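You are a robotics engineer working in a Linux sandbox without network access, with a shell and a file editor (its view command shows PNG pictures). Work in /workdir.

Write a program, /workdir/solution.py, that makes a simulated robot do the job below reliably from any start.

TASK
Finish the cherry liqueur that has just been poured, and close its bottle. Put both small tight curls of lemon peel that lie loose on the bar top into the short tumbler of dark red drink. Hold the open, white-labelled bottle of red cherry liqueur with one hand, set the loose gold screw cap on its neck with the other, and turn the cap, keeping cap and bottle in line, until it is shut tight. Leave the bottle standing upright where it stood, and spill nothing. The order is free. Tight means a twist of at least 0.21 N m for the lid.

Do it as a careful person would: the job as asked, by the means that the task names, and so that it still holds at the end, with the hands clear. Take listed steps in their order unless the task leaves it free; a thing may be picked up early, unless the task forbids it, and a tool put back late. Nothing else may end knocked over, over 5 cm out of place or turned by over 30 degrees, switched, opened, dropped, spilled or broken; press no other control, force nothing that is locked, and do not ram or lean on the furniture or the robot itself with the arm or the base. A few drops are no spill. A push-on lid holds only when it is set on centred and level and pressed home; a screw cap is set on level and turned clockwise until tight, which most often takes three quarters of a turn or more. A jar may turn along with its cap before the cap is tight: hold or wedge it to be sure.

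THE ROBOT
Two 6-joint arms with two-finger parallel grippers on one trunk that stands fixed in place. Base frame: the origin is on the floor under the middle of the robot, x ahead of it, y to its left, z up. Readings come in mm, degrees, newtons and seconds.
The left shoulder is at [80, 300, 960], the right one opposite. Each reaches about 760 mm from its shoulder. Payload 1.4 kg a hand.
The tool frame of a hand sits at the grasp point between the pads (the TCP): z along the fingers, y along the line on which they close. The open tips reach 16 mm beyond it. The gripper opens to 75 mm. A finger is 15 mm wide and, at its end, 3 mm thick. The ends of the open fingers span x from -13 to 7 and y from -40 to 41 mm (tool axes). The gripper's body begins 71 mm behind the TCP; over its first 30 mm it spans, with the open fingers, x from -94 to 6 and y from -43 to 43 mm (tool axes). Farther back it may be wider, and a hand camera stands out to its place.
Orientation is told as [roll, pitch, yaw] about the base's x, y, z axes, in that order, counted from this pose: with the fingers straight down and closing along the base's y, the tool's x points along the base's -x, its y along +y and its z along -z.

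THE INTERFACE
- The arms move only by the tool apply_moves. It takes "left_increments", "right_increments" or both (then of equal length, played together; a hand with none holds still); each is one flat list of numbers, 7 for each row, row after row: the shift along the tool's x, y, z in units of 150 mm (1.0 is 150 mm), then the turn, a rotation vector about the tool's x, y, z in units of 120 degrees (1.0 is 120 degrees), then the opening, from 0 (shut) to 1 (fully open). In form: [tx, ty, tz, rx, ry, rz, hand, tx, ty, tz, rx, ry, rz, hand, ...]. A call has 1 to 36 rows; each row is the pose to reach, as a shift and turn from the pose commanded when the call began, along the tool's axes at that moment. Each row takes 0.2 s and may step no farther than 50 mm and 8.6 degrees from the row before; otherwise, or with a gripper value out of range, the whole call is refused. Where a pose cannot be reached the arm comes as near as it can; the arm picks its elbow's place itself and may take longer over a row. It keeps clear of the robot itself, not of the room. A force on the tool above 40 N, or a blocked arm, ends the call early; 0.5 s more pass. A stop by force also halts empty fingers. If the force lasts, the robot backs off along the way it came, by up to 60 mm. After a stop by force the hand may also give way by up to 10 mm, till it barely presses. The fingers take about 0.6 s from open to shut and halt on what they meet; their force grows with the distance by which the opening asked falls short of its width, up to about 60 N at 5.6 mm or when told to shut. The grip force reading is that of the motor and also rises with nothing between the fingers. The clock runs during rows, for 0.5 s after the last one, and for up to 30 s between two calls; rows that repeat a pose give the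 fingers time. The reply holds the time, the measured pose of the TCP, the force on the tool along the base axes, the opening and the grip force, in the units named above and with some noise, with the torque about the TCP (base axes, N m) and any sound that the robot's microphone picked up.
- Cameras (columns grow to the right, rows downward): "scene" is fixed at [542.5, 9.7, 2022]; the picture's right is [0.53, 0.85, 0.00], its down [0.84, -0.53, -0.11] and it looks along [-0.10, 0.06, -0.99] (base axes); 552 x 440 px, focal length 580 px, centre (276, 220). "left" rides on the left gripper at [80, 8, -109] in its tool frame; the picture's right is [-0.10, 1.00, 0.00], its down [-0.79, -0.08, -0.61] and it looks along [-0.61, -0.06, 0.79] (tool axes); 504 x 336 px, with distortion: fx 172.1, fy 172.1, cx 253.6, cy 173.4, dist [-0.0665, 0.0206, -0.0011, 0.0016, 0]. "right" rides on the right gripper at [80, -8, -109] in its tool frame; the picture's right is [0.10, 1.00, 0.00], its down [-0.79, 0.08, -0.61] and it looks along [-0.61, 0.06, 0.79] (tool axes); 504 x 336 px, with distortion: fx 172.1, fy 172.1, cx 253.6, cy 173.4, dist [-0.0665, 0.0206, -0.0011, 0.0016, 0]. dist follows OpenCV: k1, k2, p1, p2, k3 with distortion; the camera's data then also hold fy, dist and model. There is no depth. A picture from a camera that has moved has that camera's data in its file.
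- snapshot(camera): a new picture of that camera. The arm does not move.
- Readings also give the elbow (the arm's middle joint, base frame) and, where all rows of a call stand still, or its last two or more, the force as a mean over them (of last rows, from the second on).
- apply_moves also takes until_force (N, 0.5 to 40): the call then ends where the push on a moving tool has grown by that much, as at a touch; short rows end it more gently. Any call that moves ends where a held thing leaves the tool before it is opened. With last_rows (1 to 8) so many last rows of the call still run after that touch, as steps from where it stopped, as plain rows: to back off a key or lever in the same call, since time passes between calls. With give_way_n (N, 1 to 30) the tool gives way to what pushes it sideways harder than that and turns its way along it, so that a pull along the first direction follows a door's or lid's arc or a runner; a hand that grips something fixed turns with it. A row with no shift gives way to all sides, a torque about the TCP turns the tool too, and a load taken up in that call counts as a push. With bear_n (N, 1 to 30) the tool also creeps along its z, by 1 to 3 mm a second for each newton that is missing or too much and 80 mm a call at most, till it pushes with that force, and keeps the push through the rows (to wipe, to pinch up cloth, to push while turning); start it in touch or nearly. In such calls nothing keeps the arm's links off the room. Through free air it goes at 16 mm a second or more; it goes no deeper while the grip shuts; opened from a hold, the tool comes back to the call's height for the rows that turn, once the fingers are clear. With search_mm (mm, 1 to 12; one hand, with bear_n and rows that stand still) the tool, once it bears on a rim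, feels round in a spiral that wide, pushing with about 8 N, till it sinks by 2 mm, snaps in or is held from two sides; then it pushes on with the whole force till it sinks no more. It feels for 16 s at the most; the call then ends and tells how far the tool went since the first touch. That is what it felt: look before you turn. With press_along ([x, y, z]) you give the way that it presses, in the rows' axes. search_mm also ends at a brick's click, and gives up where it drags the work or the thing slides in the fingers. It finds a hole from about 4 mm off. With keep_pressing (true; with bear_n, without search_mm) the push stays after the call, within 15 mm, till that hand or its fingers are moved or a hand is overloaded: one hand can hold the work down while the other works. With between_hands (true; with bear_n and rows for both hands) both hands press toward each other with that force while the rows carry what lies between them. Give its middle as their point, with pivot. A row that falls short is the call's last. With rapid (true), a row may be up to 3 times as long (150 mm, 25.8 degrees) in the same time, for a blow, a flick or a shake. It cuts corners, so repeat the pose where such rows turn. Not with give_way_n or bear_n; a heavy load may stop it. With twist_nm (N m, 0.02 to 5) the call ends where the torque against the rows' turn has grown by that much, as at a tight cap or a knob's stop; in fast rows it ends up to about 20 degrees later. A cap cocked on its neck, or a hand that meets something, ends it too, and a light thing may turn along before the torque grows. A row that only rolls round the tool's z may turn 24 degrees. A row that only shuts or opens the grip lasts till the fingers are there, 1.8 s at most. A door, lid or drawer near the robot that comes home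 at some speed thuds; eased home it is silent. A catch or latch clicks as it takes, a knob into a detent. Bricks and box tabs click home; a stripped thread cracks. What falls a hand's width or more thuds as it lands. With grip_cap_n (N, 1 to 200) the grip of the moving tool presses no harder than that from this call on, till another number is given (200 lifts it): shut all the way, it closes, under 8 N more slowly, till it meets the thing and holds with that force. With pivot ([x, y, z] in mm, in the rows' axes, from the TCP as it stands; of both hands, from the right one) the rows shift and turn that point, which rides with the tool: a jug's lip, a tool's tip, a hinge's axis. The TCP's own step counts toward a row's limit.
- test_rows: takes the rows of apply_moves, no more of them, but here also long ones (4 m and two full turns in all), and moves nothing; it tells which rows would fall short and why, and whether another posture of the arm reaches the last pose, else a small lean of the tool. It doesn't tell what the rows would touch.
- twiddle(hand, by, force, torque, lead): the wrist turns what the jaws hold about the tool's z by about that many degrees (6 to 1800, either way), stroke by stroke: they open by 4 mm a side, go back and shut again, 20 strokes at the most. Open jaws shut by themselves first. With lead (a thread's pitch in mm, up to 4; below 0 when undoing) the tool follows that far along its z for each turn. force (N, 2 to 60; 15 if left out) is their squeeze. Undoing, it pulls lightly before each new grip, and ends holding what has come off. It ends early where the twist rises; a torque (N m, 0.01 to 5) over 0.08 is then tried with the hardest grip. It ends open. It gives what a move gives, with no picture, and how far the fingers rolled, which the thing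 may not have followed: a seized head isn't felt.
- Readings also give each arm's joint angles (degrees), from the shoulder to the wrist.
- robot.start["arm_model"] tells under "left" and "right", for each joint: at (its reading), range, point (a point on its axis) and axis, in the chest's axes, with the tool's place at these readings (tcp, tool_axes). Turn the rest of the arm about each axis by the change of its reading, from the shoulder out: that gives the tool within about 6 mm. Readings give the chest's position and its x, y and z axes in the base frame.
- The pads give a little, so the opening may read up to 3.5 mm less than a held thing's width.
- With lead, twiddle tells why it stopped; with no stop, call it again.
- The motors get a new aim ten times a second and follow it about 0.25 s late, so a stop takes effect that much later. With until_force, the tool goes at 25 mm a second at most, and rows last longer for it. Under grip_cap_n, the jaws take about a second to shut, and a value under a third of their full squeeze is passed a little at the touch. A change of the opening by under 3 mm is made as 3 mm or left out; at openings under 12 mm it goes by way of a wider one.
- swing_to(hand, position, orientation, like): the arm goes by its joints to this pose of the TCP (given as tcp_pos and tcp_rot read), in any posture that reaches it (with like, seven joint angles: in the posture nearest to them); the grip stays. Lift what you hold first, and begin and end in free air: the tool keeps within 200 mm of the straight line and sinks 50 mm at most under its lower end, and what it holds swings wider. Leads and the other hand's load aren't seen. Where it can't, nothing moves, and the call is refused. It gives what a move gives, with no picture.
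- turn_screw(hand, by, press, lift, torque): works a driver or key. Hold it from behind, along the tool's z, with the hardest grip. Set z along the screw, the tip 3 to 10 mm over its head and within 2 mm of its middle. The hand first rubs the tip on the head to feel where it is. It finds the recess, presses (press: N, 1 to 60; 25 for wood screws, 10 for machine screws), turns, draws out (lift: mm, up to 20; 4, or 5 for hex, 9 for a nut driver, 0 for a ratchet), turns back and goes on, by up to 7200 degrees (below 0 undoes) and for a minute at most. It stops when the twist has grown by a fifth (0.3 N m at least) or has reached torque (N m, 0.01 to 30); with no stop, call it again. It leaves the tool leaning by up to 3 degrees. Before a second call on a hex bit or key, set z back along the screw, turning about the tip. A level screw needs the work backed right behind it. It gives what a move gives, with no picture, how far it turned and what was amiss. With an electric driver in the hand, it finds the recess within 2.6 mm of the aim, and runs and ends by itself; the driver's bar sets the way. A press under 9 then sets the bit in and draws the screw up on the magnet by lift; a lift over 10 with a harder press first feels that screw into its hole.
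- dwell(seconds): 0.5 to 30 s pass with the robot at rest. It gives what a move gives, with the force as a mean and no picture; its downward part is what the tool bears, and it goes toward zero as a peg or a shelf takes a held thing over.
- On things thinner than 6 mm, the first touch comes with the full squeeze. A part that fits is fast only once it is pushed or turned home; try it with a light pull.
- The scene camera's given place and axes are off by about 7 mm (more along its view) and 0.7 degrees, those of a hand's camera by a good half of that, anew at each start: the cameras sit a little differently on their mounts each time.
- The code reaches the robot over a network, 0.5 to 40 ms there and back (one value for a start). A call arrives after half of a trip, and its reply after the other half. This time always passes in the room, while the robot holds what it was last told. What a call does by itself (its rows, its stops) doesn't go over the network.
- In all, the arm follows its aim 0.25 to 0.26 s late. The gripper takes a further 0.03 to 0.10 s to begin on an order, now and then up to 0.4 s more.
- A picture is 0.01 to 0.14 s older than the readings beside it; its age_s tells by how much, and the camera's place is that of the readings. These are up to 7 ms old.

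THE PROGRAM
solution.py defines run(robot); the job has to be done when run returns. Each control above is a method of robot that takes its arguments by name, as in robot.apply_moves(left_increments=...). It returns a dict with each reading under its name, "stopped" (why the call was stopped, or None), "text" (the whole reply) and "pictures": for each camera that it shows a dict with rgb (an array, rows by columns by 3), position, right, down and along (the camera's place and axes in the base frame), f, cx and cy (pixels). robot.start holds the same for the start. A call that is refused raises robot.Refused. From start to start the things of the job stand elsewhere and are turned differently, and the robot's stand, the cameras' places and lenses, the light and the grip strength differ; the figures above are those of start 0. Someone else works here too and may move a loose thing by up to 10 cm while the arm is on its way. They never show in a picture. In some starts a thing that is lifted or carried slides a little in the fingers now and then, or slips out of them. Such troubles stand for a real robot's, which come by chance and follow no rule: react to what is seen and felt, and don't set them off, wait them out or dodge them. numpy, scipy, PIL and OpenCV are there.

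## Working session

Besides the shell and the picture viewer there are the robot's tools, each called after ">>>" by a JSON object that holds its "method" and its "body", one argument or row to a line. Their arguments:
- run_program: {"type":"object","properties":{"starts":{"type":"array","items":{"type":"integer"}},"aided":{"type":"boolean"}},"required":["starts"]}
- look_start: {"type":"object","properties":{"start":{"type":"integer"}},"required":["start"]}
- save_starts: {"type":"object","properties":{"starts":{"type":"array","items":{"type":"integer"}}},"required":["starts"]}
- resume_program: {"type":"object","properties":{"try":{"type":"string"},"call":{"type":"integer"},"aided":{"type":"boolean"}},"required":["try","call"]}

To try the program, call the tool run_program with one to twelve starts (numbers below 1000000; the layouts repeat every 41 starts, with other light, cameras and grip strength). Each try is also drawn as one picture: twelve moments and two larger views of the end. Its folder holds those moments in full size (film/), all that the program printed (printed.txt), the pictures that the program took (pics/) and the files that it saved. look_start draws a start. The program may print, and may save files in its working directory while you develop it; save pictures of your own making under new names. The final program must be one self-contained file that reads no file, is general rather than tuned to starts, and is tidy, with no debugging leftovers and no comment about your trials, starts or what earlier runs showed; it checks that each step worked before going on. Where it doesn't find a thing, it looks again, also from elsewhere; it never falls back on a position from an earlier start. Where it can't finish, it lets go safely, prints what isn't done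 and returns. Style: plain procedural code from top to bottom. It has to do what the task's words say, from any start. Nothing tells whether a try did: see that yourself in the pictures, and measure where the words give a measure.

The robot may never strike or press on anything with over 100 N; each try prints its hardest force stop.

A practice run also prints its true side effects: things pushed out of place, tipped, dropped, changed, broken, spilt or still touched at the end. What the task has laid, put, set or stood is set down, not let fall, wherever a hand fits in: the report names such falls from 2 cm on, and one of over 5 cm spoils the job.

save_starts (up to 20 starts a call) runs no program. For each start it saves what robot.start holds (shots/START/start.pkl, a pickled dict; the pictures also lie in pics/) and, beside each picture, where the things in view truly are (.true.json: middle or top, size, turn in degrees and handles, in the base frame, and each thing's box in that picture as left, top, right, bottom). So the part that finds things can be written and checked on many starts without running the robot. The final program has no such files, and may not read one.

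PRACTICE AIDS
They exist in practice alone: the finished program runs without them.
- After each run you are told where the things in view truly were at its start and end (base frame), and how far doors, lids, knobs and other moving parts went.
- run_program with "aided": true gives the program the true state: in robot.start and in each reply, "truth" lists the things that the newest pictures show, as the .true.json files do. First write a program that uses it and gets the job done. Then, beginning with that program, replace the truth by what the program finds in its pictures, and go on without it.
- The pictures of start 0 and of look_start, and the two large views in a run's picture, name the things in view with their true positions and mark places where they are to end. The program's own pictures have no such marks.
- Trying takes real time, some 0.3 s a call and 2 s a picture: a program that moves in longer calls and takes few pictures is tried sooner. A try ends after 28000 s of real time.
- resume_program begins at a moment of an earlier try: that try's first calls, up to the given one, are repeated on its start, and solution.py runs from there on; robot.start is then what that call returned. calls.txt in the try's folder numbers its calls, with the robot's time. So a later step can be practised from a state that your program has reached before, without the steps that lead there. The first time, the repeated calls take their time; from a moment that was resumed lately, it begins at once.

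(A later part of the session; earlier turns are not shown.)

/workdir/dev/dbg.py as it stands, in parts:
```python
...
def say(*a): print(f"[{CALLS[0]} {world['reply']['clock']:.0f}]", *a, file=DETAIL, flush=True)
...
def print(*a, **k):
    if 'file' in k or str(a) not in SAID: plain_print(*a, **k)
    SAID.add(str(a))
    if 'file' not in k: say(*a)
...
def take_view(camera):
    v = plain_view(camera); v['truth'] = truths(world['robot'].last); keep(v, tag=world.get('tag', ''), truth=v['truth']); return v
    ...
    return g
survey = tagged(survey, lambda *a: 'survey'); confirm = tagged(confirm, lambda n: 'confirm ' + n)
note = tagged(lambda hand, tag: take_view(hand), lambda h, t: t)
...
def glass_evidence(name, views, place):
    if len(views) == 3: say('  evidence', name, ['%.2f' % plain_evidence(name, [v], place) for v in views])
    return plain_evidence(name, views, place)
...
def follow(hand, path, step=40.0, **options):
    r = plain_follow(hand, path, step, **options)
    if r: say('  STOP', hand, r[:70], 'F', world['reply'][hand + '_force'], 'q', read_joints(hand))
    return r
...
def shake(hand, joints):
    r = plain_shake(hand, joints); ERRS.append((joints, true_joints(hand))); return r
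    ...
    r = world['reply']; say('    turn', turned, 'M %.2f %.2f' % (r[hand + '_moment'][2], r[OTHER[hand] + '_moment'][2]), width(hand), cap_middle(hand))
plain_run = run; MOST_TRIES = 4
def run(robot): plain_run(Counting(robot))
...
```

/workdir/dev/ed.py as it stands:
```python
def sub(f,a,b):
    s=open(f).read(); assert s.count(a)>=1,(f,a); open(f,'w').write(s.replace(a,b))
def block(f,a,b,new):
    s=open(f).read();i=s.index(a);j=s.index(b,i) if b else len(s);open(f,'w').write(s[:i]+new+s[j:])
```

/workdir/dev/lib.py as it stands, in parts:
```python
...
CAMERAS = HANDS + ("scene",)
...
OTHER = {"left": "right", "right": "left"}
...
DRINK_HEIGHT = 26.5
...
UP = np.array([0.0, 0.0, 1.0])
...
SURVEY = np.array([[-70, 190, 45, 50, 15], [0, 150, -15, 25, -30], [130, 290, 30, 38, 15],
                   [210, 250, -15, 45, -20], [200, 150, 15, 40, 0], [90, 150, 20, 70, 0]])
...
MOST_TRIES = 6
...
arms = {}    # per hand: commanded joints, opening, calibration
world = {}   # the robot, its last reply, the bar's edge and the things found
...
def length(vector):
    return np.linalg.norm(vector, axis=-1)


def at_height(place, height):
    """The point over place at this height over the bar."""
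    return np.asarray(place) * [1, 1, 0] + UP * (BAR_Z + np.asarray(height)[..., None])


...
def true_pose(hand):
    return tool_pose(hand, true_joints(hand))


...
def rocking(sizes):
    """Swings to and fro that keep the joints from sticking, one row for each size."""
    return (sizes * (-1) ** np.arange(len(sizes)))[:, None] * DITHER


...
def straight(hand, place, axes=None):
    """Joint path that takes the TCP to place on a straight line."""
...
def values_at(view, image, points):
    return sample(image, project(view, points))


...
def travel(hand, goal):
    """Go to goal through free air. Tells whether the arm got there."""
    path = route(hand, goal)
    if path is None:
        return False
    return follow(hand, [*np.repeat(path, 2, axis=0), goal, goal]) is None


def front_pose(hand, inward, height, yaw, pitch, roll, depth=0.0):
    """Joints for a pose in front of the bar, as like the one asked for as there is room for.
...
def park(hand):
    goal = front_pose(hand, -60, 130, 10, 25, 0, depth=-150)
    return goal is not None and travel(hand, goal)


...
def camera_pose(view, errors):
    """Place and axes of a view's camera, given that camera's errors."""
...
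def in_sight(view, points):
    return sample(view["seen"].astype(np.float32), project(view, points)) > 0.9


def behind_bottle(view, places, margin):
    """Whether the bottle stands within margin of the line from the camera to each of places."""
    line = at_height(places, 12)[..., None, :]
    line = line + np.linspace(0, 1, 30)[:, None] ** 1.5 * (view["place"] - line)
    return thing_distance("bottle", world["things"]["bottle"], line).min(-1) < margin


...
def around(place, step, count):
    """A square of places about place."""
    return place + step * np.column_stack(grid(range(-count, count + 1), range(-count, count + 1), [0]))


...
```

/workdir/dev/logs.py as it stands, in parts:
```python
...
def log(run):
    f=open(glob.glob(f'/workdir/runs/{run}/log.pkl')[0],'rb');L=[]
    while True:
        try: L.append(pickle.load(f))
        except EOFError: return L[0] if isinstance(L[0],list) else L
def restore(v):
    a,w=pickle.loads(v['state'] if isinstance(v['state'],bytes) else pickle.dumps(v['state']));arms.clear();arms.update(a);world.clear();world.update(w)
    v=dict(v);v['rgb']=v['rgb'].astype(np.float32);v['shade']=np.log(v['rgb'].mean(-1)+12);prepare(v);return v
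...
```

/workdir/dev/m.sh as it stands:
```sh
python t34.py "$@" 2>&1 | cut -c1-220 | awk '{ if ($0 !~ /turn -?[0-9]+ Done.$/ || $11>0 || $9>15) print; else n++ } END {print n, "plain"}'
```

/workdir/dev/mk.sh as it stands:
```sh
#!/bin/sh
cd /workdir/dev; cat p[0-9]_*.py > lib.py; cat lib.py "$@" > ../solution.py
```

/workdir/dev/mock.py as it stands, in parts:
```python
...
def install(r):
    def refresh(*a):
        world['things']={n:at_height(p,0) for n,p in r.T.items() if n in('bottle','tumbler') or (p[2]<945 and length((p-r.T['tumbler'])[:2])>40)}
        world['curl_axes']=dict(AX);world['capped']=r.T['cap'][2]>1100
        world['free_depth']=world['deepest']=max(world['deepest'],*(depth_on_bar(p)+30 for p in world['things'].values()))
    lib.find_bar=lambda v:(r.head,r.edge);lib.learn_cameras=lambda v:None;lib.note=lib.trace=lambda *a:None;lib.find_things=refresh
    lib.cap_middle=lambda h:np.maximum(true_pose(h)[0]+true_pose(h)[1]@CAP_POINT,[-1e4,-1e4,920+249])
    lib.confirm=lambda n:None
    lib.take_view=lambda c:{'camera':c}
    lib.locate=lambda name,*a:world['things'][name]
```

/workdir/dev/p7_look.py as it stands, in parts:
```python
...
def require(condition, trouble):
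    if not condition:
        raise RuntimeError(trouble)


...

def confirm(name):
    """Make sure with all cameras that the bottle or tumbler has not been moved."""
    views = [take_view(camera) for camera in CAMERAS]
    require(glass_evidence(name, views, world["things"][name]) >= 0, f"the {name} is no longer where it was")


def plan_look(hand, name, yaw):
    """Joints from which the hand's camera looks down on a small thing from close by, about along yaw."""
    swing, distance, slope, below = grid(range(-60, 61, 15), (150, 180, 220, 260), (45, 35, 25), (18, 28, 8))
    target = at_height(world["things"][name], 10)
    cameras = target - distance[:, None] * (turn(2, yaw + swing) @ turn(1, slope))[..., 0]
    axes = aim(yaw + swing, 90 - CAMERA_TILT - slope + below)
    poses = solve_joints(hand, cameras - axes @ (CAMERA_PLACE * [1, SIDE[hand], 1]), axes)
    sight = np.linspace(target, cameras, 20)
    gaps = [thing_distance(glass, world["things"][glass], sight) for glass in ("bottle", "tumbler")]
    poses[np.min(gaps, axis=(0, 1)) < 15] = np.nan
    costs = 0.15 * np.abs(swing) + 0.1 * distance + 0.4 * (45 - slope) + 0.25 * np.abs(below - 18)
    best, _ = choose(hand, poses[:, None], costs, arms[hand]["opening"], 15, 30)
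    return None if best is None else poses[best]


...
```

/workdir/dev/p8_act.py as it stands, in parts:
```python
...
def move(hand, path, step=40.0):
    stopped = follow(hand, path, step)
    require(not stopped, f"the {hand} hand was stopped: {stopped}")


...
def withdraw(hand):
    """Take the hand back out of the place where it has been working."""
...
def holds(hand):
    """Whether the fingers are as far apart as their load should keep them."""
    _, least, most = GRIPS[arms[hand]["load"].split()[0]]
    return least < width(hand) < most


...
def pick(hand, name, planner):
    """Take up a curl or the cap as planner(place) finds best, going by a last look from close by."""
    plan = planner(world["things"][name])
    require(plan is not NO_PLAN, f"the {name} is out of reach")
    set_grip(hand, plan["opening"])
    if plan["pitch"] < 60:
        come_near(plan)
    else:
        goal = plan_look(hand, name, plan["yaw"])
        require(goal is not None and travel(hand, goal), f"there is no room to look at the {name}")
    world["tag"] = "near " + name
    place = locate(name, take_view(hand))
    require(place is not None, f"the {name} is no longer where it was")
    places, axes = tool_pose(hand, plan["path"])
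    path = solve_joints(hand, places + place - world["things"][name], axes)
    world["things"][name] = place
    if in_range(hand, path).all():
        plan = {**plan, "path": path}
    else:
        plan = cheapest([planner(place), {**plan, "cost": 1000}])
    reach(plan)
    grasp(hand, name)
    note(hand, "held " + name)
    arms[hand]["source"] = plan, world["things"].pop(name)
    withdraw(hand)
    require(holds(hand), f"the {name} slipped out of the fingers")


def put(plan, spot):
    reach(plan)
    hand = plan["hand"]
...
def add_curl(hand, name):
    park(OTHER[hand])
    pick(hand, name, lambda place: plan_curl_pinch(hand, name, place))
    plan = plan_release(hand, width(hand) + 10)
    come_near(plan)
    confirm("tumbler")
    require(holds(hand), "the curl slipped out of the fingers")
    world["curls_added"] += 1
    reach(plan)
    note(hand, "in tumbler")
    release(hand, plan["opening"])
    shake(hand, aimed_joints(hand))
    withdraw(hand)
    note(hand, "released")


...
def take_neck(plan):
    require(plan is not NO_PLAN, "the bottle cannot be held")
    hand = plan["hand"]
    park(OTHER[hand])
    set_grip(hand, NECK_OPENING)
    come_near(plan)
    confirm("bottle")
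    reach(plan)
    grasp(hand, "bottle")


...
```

View /workdir/pics/a.png

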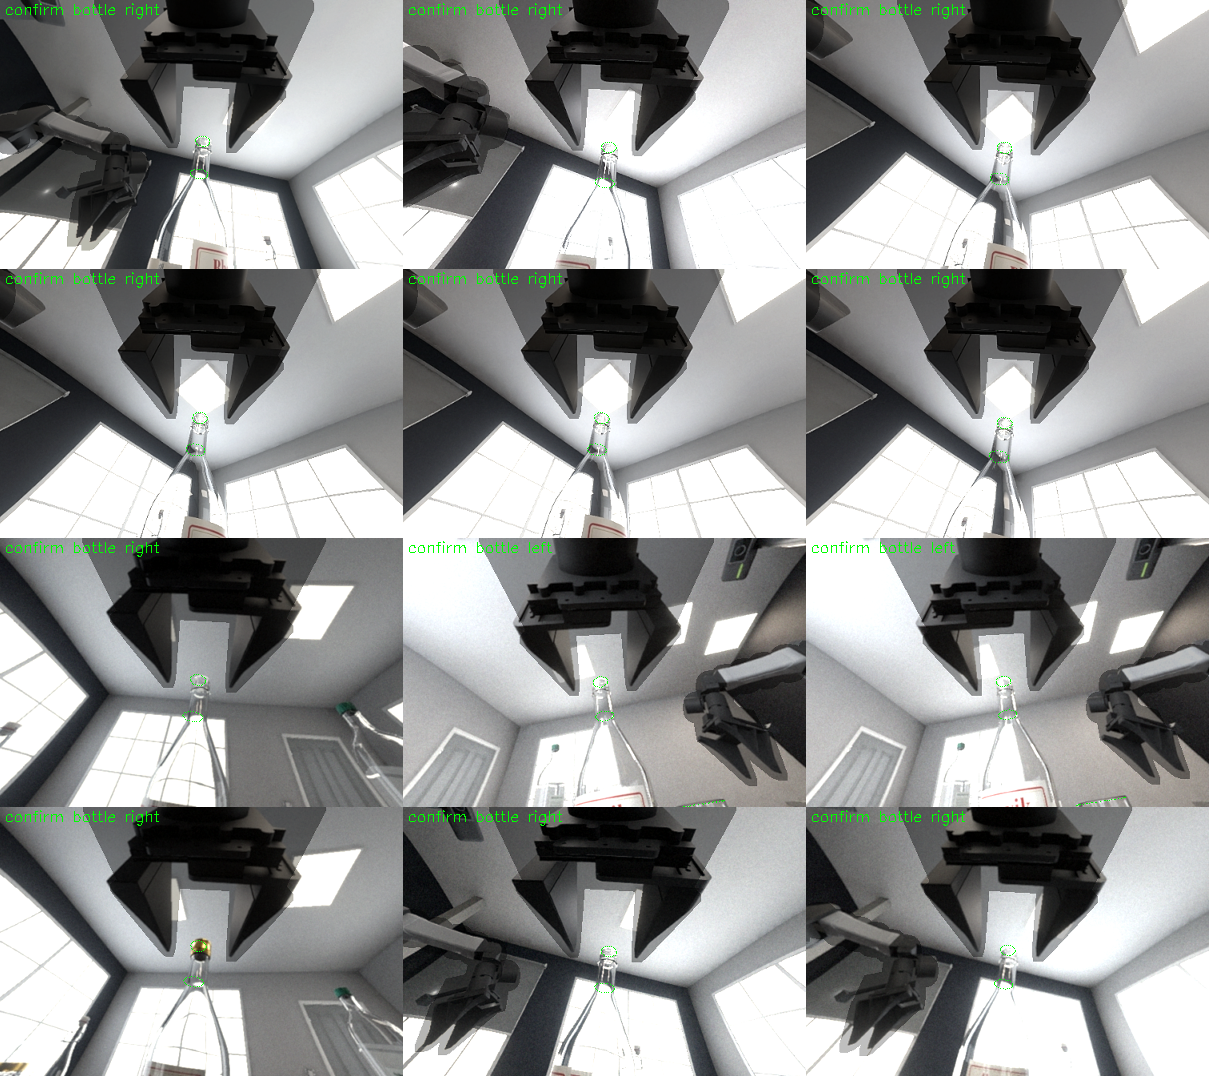

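```bash
cd /workdir/dev; python - <<'E'
from ed import *
block('p7_look.py','def confirm','def plan_look','''def confirm(name, watcher):
    """Make sure that the bottle or tumbler has not been moved; if no camera shows it, the watcher seeks a view."""
    evidence = glass_evidence(name, [take_view(camera) for camera in CAMERAS], world["things"][name])
    if abs(evidence) < 0.3:
        for wish in SURVEY:
            goal = front_pose(watcher, *wish)
            if abs(evidence) < 0.3 and goal is not None and travel(watcher, goal):
                evidence += glass_evidence(name, [take_view(watcher)], world["things"][name])
        require(park(watcher), f"the {watcher} hand did not get out of the way")
    require(evidence >= 0, f"the {name} is no longer where it was")


''')
sub('p8_act.py','confirm("tumbler")','confirm("tumbler", OTHER[hand])')
sub('p8_act.py','confirm("bottle")','confirm("bottle", OTHER[hand])')
sub('dbg.py',"lambda n: 'confirm ' + n","lambda n, w: 'confirm ' + n")
sub('dbg.py',"if len(views) == 3: say(","if len(views) <= 3: say(")
sub('mock.py',"lib.confirm=lambda n:None","lib.confirm=lambda n,w:None")
sub('p8_act.py','''    arms[hand]["source"] = plan, world["things"].pop(name)
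    withdraw(hand)
''','''    arms[hand]["source"] = plan, world["things"].pop(name)
    if name != "cap":
        lifted = straight(hand, true_pose(hand)[0] + 20 * UP)
        follow(hand, [*lifted, *(lifted[-1] + rocking(np.array([1, 2, 2, 2, 2, 1, 0])))], step=15)
        require(holds(hand), f"the {name} slipped out of the fingers")
    withdraw(hand)
''')
E
sh mk.sh dbg.py; time sh m.sh
```

```text
18 surveys 5 calls 243 t 484 cpu 6 floor 3 b [-0. -0.] turn 0 Done.
19 surveys 8 calls 271 t 523 cpu 10 floor 0 b [0. 0.] turn 0 Trouble: a curl is out of reach | Not done: the curls are not both in the drink
22 surveys 10 calls 316 t 642 cpu 8 floor 0 b [0. 0.] turn 0 Trouble: a curl is not in sight | Not done: the curls are not both in the drink
28 surveys 5 calls 242 t 485 cpu 6 floor 4 b [0. 0.] turn 10 Done.
33 surveys 5 calls 247 t 493 cpu 6 floor 14 b [-0. -0.] turn 0 Done.
36 plain
real	1m57.451s
user	3m32.448s
sys	0m15.788s
```

```bash
cd /workdir/dev; python - <<'E'
from ed import *
sub('p8_act.py','''    if name != "cap":
        lifted = straight(hand, true_pose(hand)[0] + 20 * UP)
        follow(hand, [*lifted, *(lifted[-1] + rocking(np.array([1, 2, 2, 2, 2, 1, 0])))], step=15)
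        require(holds(hand), f"the {name} slipped out of the fingers")
    withdraw(hand)
''','''    move(hand, [plan["path"][-2]], step=10)
    shake(hand, plan["path"][-2])    # a poor hold gives way here, just over the bar
    require(holds(hand), f"the {name} slipped out of the fingers")
    withdraw(hand)
''')
sub('dbg.py',"plain_run = run; MOST_TRIES = 4","plain_run = run")
E
sh mk.sh dbg.py
```

```text
(no output)
```

>>> {"method": "run_program", "body": {
  "starts": [106,108,109,110,111,112,113,114]
}}

```text
start 106: the program ran to its end; ended at 608 s after 361 calls; force stops 0; side effects: none; picture: runs/037_start106/film.png
truly, at the start (base frame, mm): lemon twist middle [604.0, -109.0, 928.0], turned 122.0 degrees; tumbler middle [716.0, 23.0, 966.0], turned -180.0 degrees; lemon twist middle [607.0, 97.0, 928.0], turned 7.0 degrees; liqueur bottle middle [676.0, 232.0, 1046.0], turned 158.0 degrees; lid middle [600.0, 300.0, 931.0], turned 90.0 degrees; middle bar drawer middle [653.0, -150.0, 771.0], slid to 0.0 (shut 0.0, open 320.0); left bar drawer middle [653.0, 540.0, 771.0], slid to 0.0 (shut 0.0, open 320.0); lemon juice bottle middle [820.0, -356.0, 1014.0], turned 100.0 degrees
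truly, at the end (base frame, mm): tumbler middle [716.0, 23.0, 966.0], turned -180.0 degrees; lemon twist middle [725.0, 10.0, 940.0], turned -10.0 degrees; liqueur bottle middle [672.0, 227.0, 1046.0], turned 154.0 degrees; lid middle [672.0, 227.0, 1165.0], turned 163.0 degrees
truly, parts that move: middle bar drawer slides from 0 (shut) to 320 (open) mm: 0 at the start, 0 to 0 on the way, 0 at the end; left bar drawer slides from 0 (shut) to 320 (open) mm: 0 at the start, 0 to 0 on the way, 0 at the end; lemon juice bottle stopper turns from 0 (shut) to 180 (open) degrees: -157.3 at the start, -157.3 to -157.3 on the way, -157.3 at the end; lemon juice bottle bail turns from 0 (shut) to 170 (open) degrees: 168.1 at the start, 168.1 to 168.1 on the way, 168.1 at the end; lemon juice bottle lever turns from 0 (shut) to 135 (open) degrees: 24.3 at the start, 24.3 to 24.3 on the way, 24.3 at the end; honey syrup bottle lever turns from 0 (shut) to 135 (open) degrees: 25 at the start, 25 to 25 on the way, 25 at the end; honey syrup bottle bail turns from 0 (shut) to 170 (open) degrees: 160.2 at the start, 160.2 to 160.2 on the way, 160.2 at the end; honey syrup bottle stopper turns from 0 (shut) to 180 (open) degrees: -63.8 at the start, -63.8 to -63.8 on the way, -63.8 at the end
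Done.

start 108: the program ran to its end; ended at 605 s after 362 calls; force stops 0; side effects: none; picture: runs/037_start108/film.png
truly, at the start (base frame, mm): lemon twist middle [683.0, -370.0, 928.0], turned 20.0 degrees; tumbler middle [584.0, -265.0, 966.0], turned 10.0 degrees; lemon twist middle [530.0, -179.0, 928.0], turned -67.0 degrees; liqueur bottle middle [719.0, 41.0, 1046.0], turned 38.0 degrees; lid middle [600.0, 200.0, 931.0], turned 90.0 degrees; left bar drawer middle [653.0, 440.0, 771.0], slid to 0.0 (shut 0.0, open 320.0)
truly, at the end (base frame, mm): tumbler middle [584.0, -265.0, 966.0], turned 10.0 degrees; liqueur bottle middle [718.0, 42.0, 1046.0], turned 35.0 degrees; left bar drawer middle [653.0, 440.0, 771.0], slid to 0.0 (shut 0.0, open 320.0); middle bar drawer middle [653.0, -250.0, 771.0], slid to 0.0 (shut 0.0, open 320.0)
truly, parts that move: left bar drawer slides from 0 (shut) to 320 (open) mm: 0 at the start, 0 to 0 on the way, 0 at the end; middle bar drawer slides from 0 (shut) to 320 (open) mm: 0 at the start, 0 to 0 on the way, 0 at the end; lemon juice bottle lever turns from 0 (shut) to 135 (open) degrees: 24.3 at the start, 24.3 to 24.3 on the way, 24.3 at the end; lemon juice bottle bail turns from 0 (shut) to 170 (open) degrees: 168.1 at the start, 168.1 to 168.1 on the way, 168.1 at the end; lemon juice bottle stopper turns from 0 (shut) to 180 (open) degrees: -157.3 at the start, -157.3 to -157.3 on the way, -157.3 at the end; honey syrup bottle stopper turns from 0 (shut) to 180 (open) degrees: -63.8 at the start, -63.8 to -63.8 on the way, -63.8 at the end; honey syrup bottle lever turns from 0 (shut) to 135 (open) degrees: 25 at the start, 25 to 25 on the way, 25 at the end; honey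 syrup bottle bail turns from 0 (shut) to 170 (open) degrees: 160.2 at the start, 160.2 to 160.2 on the way, 160.2 at the end
Done.

start 109: the program ran to its end; ended at 479 s after 283 calls; force stops 0; side effects: none; picture: runs/037_start109/film.png
truly, at the start (base frame, mm): lemon twist middle [539.0, -319.0, 928.0], turned 10.0 degrees; tumbler middle [633.0, -167.0, 966.0], turned -14.0 degrees; lemon twist middle [509.0, -118.0, 928.0], turned -102.0 degrees; liqueur bottle middle [490.0, 10.0, 1046.0], turned 2.0 degrees; lid middle [500.0, 250.0, 931.0], turned 90.0 degrees; middle bar drawer middle [553.0, -200.0, 771.0], slid to 0.0 (shut 0.0, open 320.0); left bar drawer middle [553.0, 490.0, 771.0], slid to 0.0 (shut 0.0, open 320.0); lemon juice bottle middle [720.0, -406.0, 1014.0], turned 100.0 degrees
truly, at the end (base frame, mm): tumbler middle [633.0, -167.0, 966.0], turned -14.0 degrees; lemon twist middle [613.0, -169.0, 940.0], turned -31.0 degrees; liqueur bottle middle [491.0, 10.0, 1046.0], turned 0.0 degrees; left bar drawer middle [553.0, 490.0, 771.0], slid to 0.0 (shut 0.0, open 320.0)
truly, parts that move: middle bar drawer slides from 0 (shut) to 320 (open) mm: 0 at the start, 0 to 0 on the way, 0 at the end; left bar drawer slides from 0 (shut) to 320 (open) mm: 0 at the start, 0 to 0 on the way, 0 at the end; lemon juice bottle stopper turns from 0 (shut) to 180 (open) degrees: -157.3 at the start, -157.3 to -157.3 on the way, -157.3 at the end; lemon juice bottle lever turns from 0 (shut) to 135 (open) degrees: 24.3 at the start, 24.3 to 24.3 on the way, 24.3 at the end; lemon juice bottle bail turns from 0 (shut) to 170 (open) degrees: 168.1 at the start, 168.1 to 168.1 on the way, 168.1 at the end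; honey syrup bottle stopper turns from 0 (shut) to 180 (open) degrees: -63.8 at the start, -63.8 to -63.8 on the way, -63.8 at the end; honey syrup bottle lever turns from 0 (shut) to 135 (open) degrees: 25 at the start, 25 to 25 on the way, 25 at the end; honey syrup bottle bail turns from 0 (shut) to 170 (open) degrees: 160.2 at the start, 160.2 to 160.2 on the way, 160.2 at the end
Done.

start 110: the program ran to its end; ended at 613 s after 369 calls; force stops 0; side effects: none; picture: runs/037_start110/film.png
truly, at the start (base frame, mm): lemon twist middle [491.0, -105.0, 928.0], turned -157.0 degrees; tumbler middle [616.0, 68.0, 966.0], turned -93.0 degrees; lemon twist middle [561.0, 49.0, 928.0], turned 55.0 degrees; liqueur bottle middle [756.0, 113.0, 1046.0], turned -72.0 degrees; lid middle [600.0, 300.0, 931.0], turned 90.0 degrees; middle bar drawer middle [653.0, -150.0, 771.0], slid to 0.0 (shut 0.0, open 320.0); left bar drawer middle [653.0, 540.0, 771.0], slid to 0.0 (shut 0.0, open 320.0); lemon juice bottle middle [820.0, -356.0, 1014.0], turned 100.0 degrees; lemon juice bottle stopper middle [821.0, -320.0, 1029.0], turned to -157.3 degrees (shut 0.0, open 180.0)
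truly, at the end (base frame, mm): tumbler middle [616.0, 68.0, 966.0], turned -93.0 degrees; liqueur bottle middle [751.0, 116.0, 1046.0], turned -82.0 degrees
truly, parts that move: middle bar drawer slides from 0 (shut) to 320 (open) mm: 0 at the start, 0 to 0 on the way, 0 at the end; left bar drawer slides from 0 (shut) to 320 (open) mm: 0 at the start, 0 to 0 on the way, 0 at the end; lemon juice bottle stopper turns from 0 (shut) to 180 (open) degrees: -157.3 at the start, -157.3 to -157.3 on the way, -157.3 at the end; lemon juice bottle bail turns from 0 (shut) to 170 (open) degrees: 168.1 at the start, 168.1 to 168.1 on the way, 168.1 at the end; lemon juice bottle lever turns from 0 (shut) to 135 (open) degrees: 24.3 at the start, 24.3 to 24.3 on the way, 24.3 at the end; honey syrup bottle stopper turns from 0 (shut) to 180 (open) degrees: -63.8 at the start, -63.8 to -63.8 on the way, -63.8 at the end; honey syrup bottle lever turns from 0 (shut) to 135 (open) degrees: 25 at the start, 25 to 25 on the way, 25 at the end; honey syrup bottle bail turns from 0 (shut) to 170 (open) degrees: 160.2 at the start, 160.2 to 160.2 on the way, 160.2 at the end
Done.

start 111: the program ran to its end; ended at 477 s after 272 calls; force stops 0; side effects: none; picture: runs/037_start111/film.png
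truly, at the start (base frame, mm): lemon twist middle [637.0, -277.0, 928.0], turned 110.0 degrees; tumbler middle [532.0, -172.0, 966.0], turned -80.0 degrees; lemon twist middle [585.0, 3.0, 928.0], turned 77.0 degrees; liqueur bottle middle [486.0, -1.0, 1046.0], turned 150.0 degrees; lid middle [550.0, 300.0, 931.0], turned 90.0 degrees; middle bar drawer middle [603.0, -150.0, 771.0], slid to 0.0 (shut 0.0, open 320.0); left bar drawer middle [603.0, 540.0, 771.0], slid to 0.0 (shut 0.0, open 320.0)
truly, at the end (base frame, mm): tumbler middle [532.0, -172.0, 966.0], turned -80.0 degrees; liqueur bottle middle [485.0, 0.0, 1046.0], turned 147.0 degrees; lid middle [485.0, 0.0, 1165.0], turned 142.0 degrees
truly, parts that move: middle bar drawer slides from 0 (shut) to 320 (open) mm: 0 at the start, 0 to 0 on the way, 0 at the end; left bar drawer slides from 0 (shut) to 320 (open) mm: 0 at the start, 0 to 0 on the way, 0 at the end; lemon juice bottle lever turns from 0 (shut) to 135 (open) degrees: 24.3 at the start, 24.3 to 24.3 on the way, 24.3 at the end; lemon juice bottle bail turns from 0 (shut) to 170 (open) degrees: 168.1 at the start, 168.1 to 168.1 on the way, 168.1 at the end; lemon juice bottle stopper turns from 0 (shut) to 180 (open) degrees: -157.3 at the start, -157.3 to -157.3 on the way, -157.3 at the end; honey syrup bottle bail turns from 0 (shut) to 170 (open) degrees: 160.2 at the start, 160.2 to 160.2 on the way, 160.2 at the end; honey syrup bottle lever turns from 0 (shut) to 135 (open) degrees: 25 at the start, 25 to 25 on the way, 25 at the end; honey syrup bottle stopper turns from 0 (shut) to 180 (open) degrees: -63.8 at the start, -63.8 to -63.8 on the way, -63.8 at the end
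Done.

start 112: the program ran to its end; ended at 461 s after 265 calls; force stops 0; side effects: none; picture: runs/037_start112/film.png
truly, at the start (base frame, mm): lemon twist middle [612.0, -98.0, 928.0], turned -145.0 degrees; tumbler middle [500.0, -72.0, 966.0], turned -142.0 degrees; lemon twist middle [492.0, 153.0, 928.0], turned -162.0 degrees; liqueur bottle middle [428.0, 136.0, 1046.0], turned 95.0 degrees; lid middle [500.0, 250.0, 931.0], turned 90.0 degrees; middle bar drawer middle [553.0, -200.0, 771.0], slid to 0.0 (shut 0.0, open 320.0); left bar drawer middle [553.0, 490.0, 771.0], slid to 0.0 (shut 0.0, open 320.0); lemon juice bottle middle [720.0, -406.0, 1014.0], turned 100.0 degrees
truly, at the end (base frame, mm): tumbler middle [500.0, -72.0, 966.0], turned -141.0 degrees; lemon twist middle [511.0, -88.0, 940.0], turned -123.0 degrees; liqueur bottle middle [428.0, 137.0, 1046.0], turned 91.0 degrees; lid middle [428.0, 137.0, 1165.0], turned 159.0 degrees; left bar drawer middle [553.0, 490.0, 771.0], slid to 0.0 (shut 0.0, open 320.0)
truly, parts that move: middle bar drawer slides from 0 (shut) to 320 (open) mm: 0 at the start, 0 to 0 on the way, 0 at the end; left bar drawer slides from 0 (shut) to 320 (open) mm: 0 at the start, 0 to 0 on the way, 0 at the end; lemon juice bottle stopper turns from 0 (shut) to 180 (open) degrees: -157.3 at the start, -157.3 to -157.3 on the way, -157.3 at the end; lemon juice bottle lever turns from 0 (shut) to 135 (open) degrees: 24.3 at the start, 24.3 to 24.3 on the way, 24.3 at the end; lemon juice bottle bail turns from 0 (shut) to 170 (open) degrees: 168.1 at the start, 168.1 to 168.1 on the way, 168.1 at the end; honey syrup bottle lever turns from 0 (shut) to 135 (open) degrees: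 25 at the start, 25 to 25 on the way, 25 at the end; honey syrup bottle stopper turns from 0 (shut) to 180 (open) degrees: -63.8 at the start, -63.8 to -63.8 on the way, -63.8 at the end; empty swing-top bottle lever turns from 0 (shut) to 135 (open) degrees: -0 at the start, -0 to -0 on the way, -0 at the end
Done.

start 113: the program ran to its end; ended at 480 s after 277 calls; force stops 0; side effects: none; picture: runs/037_start113/film.png
truly, at the start (base frame, mm): lemon twist middle [554.0, -276.0, 928.0], turned -174.0 degrees; tumbler middle [530.0, -182.0, 966.0], turned 134.0 degrees; lemon twist middle [498.0, -113.0, 928.0], turned 2.0 degrees; liqueur bottle middle [562.0, 138.0, 1046.0], turned -27.0 degrees; lid middle [600.0, 250.0, 931.0], turned 90.0 degrees; middle bar drawer middle [653.0, -200.0, 771.0], slid to 0.0 (shut 0.0, open 320.0); left bar drawer middle [653.0, 490.0, 771.0], slid to 0.0 (shut 0.0, open 320.0)
truly, at the end (base frame, mm): tumbler middle [531.0, -180.0, 966.0], turned 131.0 degrees; liqueur bottle middle [562.0, 139.0, 1046.0], turned -26.0 degrees; lid middle [562.0, 139.0, 1165.0], turned 170.0 degrees; left bar drawer middle [653.0, 490.0, 771.0], slid to 0.0 (shut 0.0, open 320.0)
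truly, parts that move: middle bar drawer slides from 0 (shut) to 320 (open) mm: 0 at the start, 0 to 0 on the way, 0 at the end; left bar drawer slides from 0 (shut) to 320 (open) mm: 0 at the start, 0 to 0 on the way, 0 at the end; lemon juice bottle stopper turns from 0 (shut) to 180 (open) degrees: -157.3 at the start, -157.3 to -157.3 on the way, -157.3 at the end; lemon juice bottle bail turns from 0 (shut) to 170 (open) degrees: 168.1 at the start, 168.1 to 168.1 on the way, 168.1 at the end; lemon juice bottle lever turns from 0 (shut) to 135 (open) degrees: 24.3 at the start, 24.3 to 24.3 on the way, 24.3 at the end; honey syrup bottle lever turns from 0 (shut) to 135 (open) degrees: 25 at the start, 25 to 25 on the way, 25 at the end; honey syrup bottle bail turns from 0 (shut) to 170 (open) degrees: 160.2 at the start, 160.2 to 160.2 on the way, 160.2 at the end; honey syrup bottle stopper turns from 0 (shut) to 180 (open) degrees: -63.8 at the start, -63.8 to -63.8 on the way, -63.8 at the end
Done.

start 114: the program ran to its end; ended at 605 s after 361 calls; force stops 0; side effects: none; picture: runs/037_start114/film.png
truly, at the start (base frame, mm): lemon twist middle [568.0, -251.0, 928.0], turned 95.0 degrees; tumbler middle [590.0, -65.0, 966.0], turned 119.0 degrees; lemon twist middle [513.0, 41.0, 928.0], turned -163.0 degrees; liqueur bottle middle [716.0, 78.0, 1046.0], turned -10.0 degrees; lid middle [600.0, 250.0, 931.0], turned 90.0 degrees; middle bar drawer middle [653.0, -200.0, 771.0], slid to 0.0 (shut 0.0, open 320.0); left bar drawer middle [653.0, 490.0, 771.0], slid to 0.0 (shut 0.0, open 320.0); lemon juice bottle middle [820.0, -406.0, 1014.0], turned 100.0 degrees
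truly, at the end (base frame, mm): tumbler middle [590.0, -65.0, 966.0], turned 119.0 degrees; liqueur bottle middle [708.0, 76.0, 1046.0], turned -12.0 degrees; left bar drawer middle [653.0, 490.0, 771.0], slid to 0.0 (shut 0.0, open 320.0)
truly, parts that move: middle bar drawer slides from 0 (shut) to 320 (open) mm: 0 at the start, 0 to 0 on the way, 0 at the end; left bar drawer slides from 0 (shut) to 320 (open) mm: 0 at the start, 0 to 0 on the way, 0 at the end; empty swing-top bottle lever turns from 0 (shut) to 135 (open) degrees: -0 at the start, -0 to -0 on the way, -0 at the end; empty swing-top bottle stopper turns from 0 (shut) to 180 (open) degrees: 0 at the start, 0 to 0 on the way, 0 at the end; empty swing-top bottle bail turns from 0 (shut) to 170 (open) degrees: -0 at the start, -0 to -0 on the way, -0 at the end; lemon juice bottle lever turns from 0 (shut) to 135 (open) degrees: 24.3 at the start, 24.3 to 24.3 on the way, 24.3 at the end; lemon juice bottle bail turns from 0 (shut) to 170 (open) degrees: 168.1 at the start, 168.1 to 168.1 on the way, 168.1 at the end; lemon juice bottle stopper turns from 0 (shut) to 180 (open) degrees: -157.3 at the start, -157.3 to -157.3 on the way, -157.3 at the end
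Done.
```

```bash
cd /workdir/dev; ls ../runs/037_start108 ../runs/037_start108/film; for s in 106 108 109 110 111 112 113 114; do echo "== $s"; grep -E "grasp (curl|bottle)|STOP|Trouble|seated" ../runs/037_start$s/detail.txt | cut -c1-110 | sed 's/tcp.*//' | tr '\n' ';' | sed 's/  */ /g; s/grasp //g'; echo; grep turn ../runs/037_start$s/detail.txt | tail -3 | cut -c1-70| tr '\n' ';'; echo; done
```

```text
../runs/037_start108:
calls.txt
detail.txt
film
film.png
log.pkl
pics
printed.txt
settle.pkl
solution.py

../runs/037_start108/film:
00_0s.png
01_41s.png
02_64s.png
03_106s.png
04_133s.png
05_178s.png
06_225s.png
07_292s.png
08_368s.png
09_508s.png
10_571s.png
11_605s.png
== 106
[45 68] curl 2 left w 15.2 F 6.8 ;[72 114] curl 1 right w 22.5 F 7.6 ;[132 203] bottle left w 26.0 F 56.4 ;[197 317] bottle right w 26.0 F 55.9 ;[224 387] seated 11 calls, shift [-1.5 -1.4 0. ] height 247.37213464777778;[224 387] seated;[326 554] bottle left w 26.5 F 55.9 ;
[273 470]     turn 270.0 M 0.36 -0.25 30.1 [ 558.9  152.4 1166.7];[274 472]     turn 280.0 M 0.79 -0.56 30.1 [ 560.5  153.6 1167.2];[280 486]     turn 290.0 M 0.80 -0.60 30.6 [ 560.8  156.1 1168.1];
== 108
[43 60] curl 2 right w 22.9 F 4.4 ;[68 101] curl 1 right w 15.2 F 6.0 ;[131 194] bottle left w 26.6 F 50.1 ;[199 312] bottle right w 26.2 F 49.8 ;[227 385] seated 11 calls, shift [0.2 0.2 0. ] height 248.71158547144682;[227 385] seated;[327 550] bottle left w 26.6 F 50.4 ;
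[275 469]     turn 260.0 M 0.35 -0.15 30.5 [ 559.3  111.3 1167. ];[276 470]     turn 270.0 M 0.47 -0.29 30.5 [ 560.4  111.4 1166.5];[282 485]     turn 280.0 M 0.47 -0.36 30.4 [ 560.5  111.6 1167.5];
== 109
[43 64] curl 2 right w 15.3 F 7.2 ;[79 128] curl 1 right w 15.3 F 7.1 ;[168 270] bottle right w 25.9 F 56.2 ;[198 349] seated 13 calls, shift [-4.5 1.1 0. ] height 247.23297708195628;[198 349] seated;
[242 419]     turn 260.0 M 0.31 -0.17 30.5 [ 489.4   10.6 1168.4];[243 420]     turn 270.0 M 0.51 -0.30 30.5 [ 489.6   11.4 1168. ];[248 428]     turn 280.0 M 0.57 -0.45 30.5 [ 488.8   12.4 1167.6];
== 110
[45 68] curl 1 right w 15.1 F 7.0 ;[74 118] curl 2 right w 14.8 F 6.6 ;[137 205] bottle left w 26.6 F 58.0 ;[205 323] bottle right w 26.6 F 58.4 ;[234 399] seated 11 calls, shift [-0.2 0.6 0. ] height 247.30279278721537;[234 399] seated;[334 558] bottle left w 26.6 F 58.3 ;
[279 468]     turn 270.0 M 0.42 -0.27 30.2 [ 529.8  152.9 1166.7];[280 469]     turn 280.0 M 0.49 -0.33 30.2 [ 529.4  153.2 1166.8];[287 487]     turn 290.0 M 0.46 -0.41 30.2 [ 531.4  155.6 1169.6];
== 111
[45 69] curl 2 right w 22.8 F 6.8 ;[71 116] curl 1 left w 22.8 F 6.1 ;[151 250] bottle right w 25.9 F 54.6 ;[180 325] seated 13 calls, shift [-2.2 1.1 0. ] height 246.57172757104445;[180 325] seated;
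[230 413]     turn 270.0 M 0.35 -0.21 30.4 [ 487.4    1.9 1166.8];[231 414]     turn 280.0 M 0.87 -0.69 30.4 [ 489.8    5.3 1166.8];[237 426]     turn 290.0 M 1.03 -0.80 30.4 [ 491.1    6.3 1168.1];
== 112
[45 71] curl 1 right w 22.7 F 3.8 ;[72 123] curl 2 left w 23.0 F 3.7 ;[150 251] bottle right w 26.7 F 57.7 ;[179 327] seated 13 calls, shift [-1.7 0.5 0. ] height 247.08617321229008;[179 327] seated;
[224 398]     turn 260.0 M 0.32 -0.24 30.4 [ 430.4  137.2 1167.7];[225 400]     turn 270.0 M 0.51 -0.27 30.6 [ 430.5  137.6 1167.5];[230 409]     turn 280.0 M 0.63 -0.57 30.4 [ 431.6  141.9 1167.2];
== 113
[43 60] curl 2 right w 15.2 F 6.7 ;[69 107] curl 1 right w 15.2 F 5.7 ;[148 229] bottle right w 26.0 F 57.9 ;[181 316] seated 17 calls, shift [-2.1 1.6 0. ] height 246.45912266954724;[181 316] seated;
[235 416]     turn 260.0 M 0.28 -0.23 30.4 [ 563.2  138.8 1166.5];[236 417]     turn 270.0 M 0.39 -0.35 30.4 [ 562.7  139.3 1166.3];[242 430]     turn 280.0 M 0.80 -0.66 30.4 [ 565.2  141.6 1167.1];
== 114
[45 69] curl 2 right w 15.1 F 6.7 ;[71 114] curl 1 right w 22.5 F 7.4 ;[131 197] bottle left w 26.3 F 59.7 ;[199 320] bottle right w 26.6 F 59.9 ;[226 388] seated 12 calls, shift [0. 2. 0.] height 247.51759797582827;[226 388] seated;[326 550] bottle left w 25.7 F 59.8 ;
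[273 467]     turn 260.0 M 0.20 -0.21 30.4 [ 531.    71.2 1165.8];[274 468]     turn 270.0 M 0.47 -0.34 30.4 [ 532.    71.6 1165.4];[280 482]     turn 280.0 M 0.88 -0.65 30.4 [ 533.2   74.6 1169.6];
```

View /workdir/runs/037_start108/film.png

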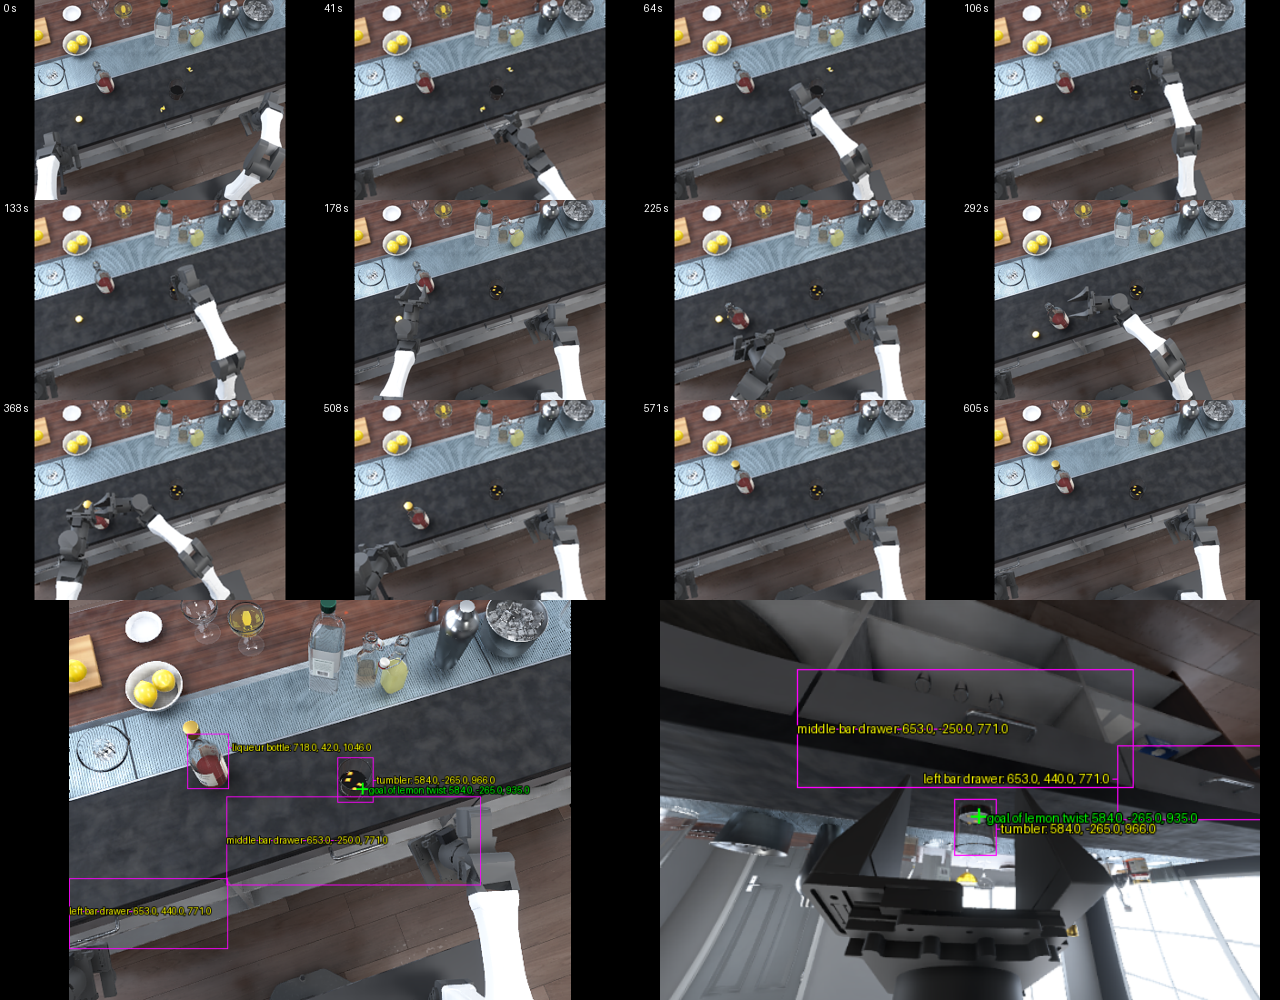

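```bash
cd /workdir/dev; grep -h -m1 found ../runs/037_*/detail.txt | sed 's/, 920.0//g; s/\.0//g' | cut -c1-170; cat t43.py; cat > t48.py <<'E'
from logs import *
def surveys(run):
    S=[];cur=[]
    for v in log(run):
        if v['tag']=='survey':
            cur.append(v)
            if v['camera']=='scene': S.append(cur);cur=[]
    return S
if __name__=='__main__':
  for run in sys.argv[1:]:
    S=surveys(run);out=[]
    for k,s in enumerate(S):
        if k==0: nxt=[v for v in log(run) if v['call']>s[-1]['call']][0]
        V=[restore(v) for v in s]
        if k==0:
            restore(nxt)
            for v in V: v['place'],v['axes']=camera_pose(v,world['errors'][v['camera']])
        t=world['things']['tumbler'];A=[]
        P=around(at_height(t,DRINK_HEIGHT+2),3,10);P=P[length((P-t)[:,:2])<30]
        for v in V:
            if in_sight(v,P).all() and not behind_bottle(v,t,35): A.append('%.0f'%(100*values_at(v,v['yellow'].astype(np.float32),P).mean()))
        out.append(f"[{world['curls_added']}] "+' '.join(A))
    print(run,*out[:3],sep=' | ')
E
python t48.py 037_start106 037_start108 037_start109 037_start110 037_start111 037_start112 037_start113 037_start114 031_start63
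```

```text
[35 43]   found {'bottle': [678, 229], 'tumbler': [715, 21], 'cap': [603, 300], 'curl 1': [605, -110], 'curl 2': [608, 95]} capped False
[35 43]   found {'bottle': [720, 41], 'tumbler': [584, -259], 'cap': [601, 201], 'curl 1': [678, -367], 'curl 2': [530, -176]} capped False
[35 46]   found {'bottle': [490, 9], 'tumbler': [632, -167], 'cap': [503, 251], 'curl 1': [509, -119], 'curl 2': [540, -319]} capped False
[35 44]   found {'bottle': [755, 111], 'tumbler': [613, 67], 'cap': [602, 301], 'curl 1': [490, -105], 'curl 2': [560, 50]} capped False
[35 45]   found {'bottle': [488, -1], 'tumbler': [532, -175], 'cap': [552, 302], 'curl 1': [586, 4], 'curl 2': [640, -279]} capped False
[35 46]   found {'bottle': [430, 136], 'tumbler': [499, -73], 'cap': [507, 250], 'curl 1': [609, -98], 'curl 2': [499, 155]} capped False
[35 43]   found {'bottle': [565, 135], 'tumbler': [527, -183], 'cap': [601, 250], 'curl 1': [496, -114], 'curl 2': [553, -276]} capped False
[35 43]   found {'bottle': [718, 75], 'tumbler': [590, -69], 'cap': [604, 250], 'curl 1': [567, -253], 'curl 2': [513, 40]} capped False
from logs import *
from multiprocessing import Pool
import os
def surveys(r):
    L=log(r);S=[];cur=[]
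    for v in L:
        if v['tag']=='survey':
            cur.append(v)
            if v['camera']=='scene': S.append(cur);cur=[]
    return L,S
def prep(L,s):
    nxt=[v for v in L if pickle.loads(v['state'])[1].get('calibrated') and v['call']>=s[-1]['call']]
    if not nxt: return None
    V=[restore(v) for v in s];restore(nxt[0])
    for v in V: v['place'],v['axes']=camera_pose(v,world['errors'][v['camera']])
    return V
def alltruth(s):
    T={}
    for v in s:
        for n,L in v['truth'].items():
            for t in L:
                if not any(length(t[:3]-o[:3])<5 for o in T.get(n,[])): T.setdefault(n,[]).append(t)
    return T
def one(r):
    L,S=surveys(r);out=[]
    for s in S[:4]:
        V=prep(L,s)
        if V is None: continue
        T=alltruth(s);P=strip_places();row=[]
        for n in ('bottle','tumbler'):
            p=find_glass(n,V,P);world['things'][n]=p;Q=P[length(P-p)>62]
            row+=[length((p-T[n][0][:3])[:2]),glass_evidence(n,V,p),glass_evidence(n,V,find_glass(n,V,Q))];P=Q
        out.append(row)
    return r,np.array(out)
if __name__=='__main__':
  R=[os.path.basename(os.path.dirname(p)) for p in sorted(glob.glob('/workdir/runs/0[23]*/log.pkl')) if os.path.basename(os.path.dirname(p))[:3] in sys.argv[1:]]
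  with Pool(2) as p:
    for r,o in p.imap(one,R): print(r,len(o),'err',o[:,[0,3]].max(0),'ev',o[:,[1,4]].min(0),'false',o[:,[2,5]].max(0))
037_start106 | [0] 0 0 0 0 0 0 0 0 0 0 0 | [2] 17 40 35 24 23 0 17 0 0 0 17 | [2] 34 0 34 7 0 0 17
037_start108 | [0] 6 0 0 0 1 0 0 0 0 0 | [2] 0 14 40 30 27 13 46 56 40 41 39 18 | [2] 40 26 3 6 47 39 36 34 17
037_start109 | [0] 0 0 0 0 0 0 0 0 | [2] 29 28 0 0 27 28 0 14 | [2] 30 27 23 13 0 12
037_start110 | [0] 0 0 0 0 0 0 0 0 0 0 0 | [2] 34 24 25 30 27 0 29 28 28 8 24 | [2] 20 29 24 0 2 23
037_start111 | [0] 0 0 0 0 0 0 0 0 | [2] 39 30 37 31 29 31 38 36 19 | [2] 23 0 31 34 18 20
037_start112 | [0] 0 0 0 0 0 0 0 0 | [2] 34 23 33 30 0 33 27 0 0 16 | [2] 32 35 19 29 25 9 36 10 0 16
037_start113 | [0] 0 10 0 9 0 0 0 0 0 | [2] 28 22 26 19 32 30 25 16 21 18 16 | [2] 0 36 25 57 30 25 20 20 22 15
037_start114 | [0] 0 0 0 0 0 0 0 0 0 0 0 | [2] 0 30 26 26 24 37 29 24 25 0 12 | [2] 22 0 30 15 0 12
031_start63 | [0] 0 0 0 0 4 0 0 0 0 0 | [1] 12 14 8 10 10 12 10 9 19 7 9 | [1] 0 9 11 7 7 8 9 9 7 15 10
```

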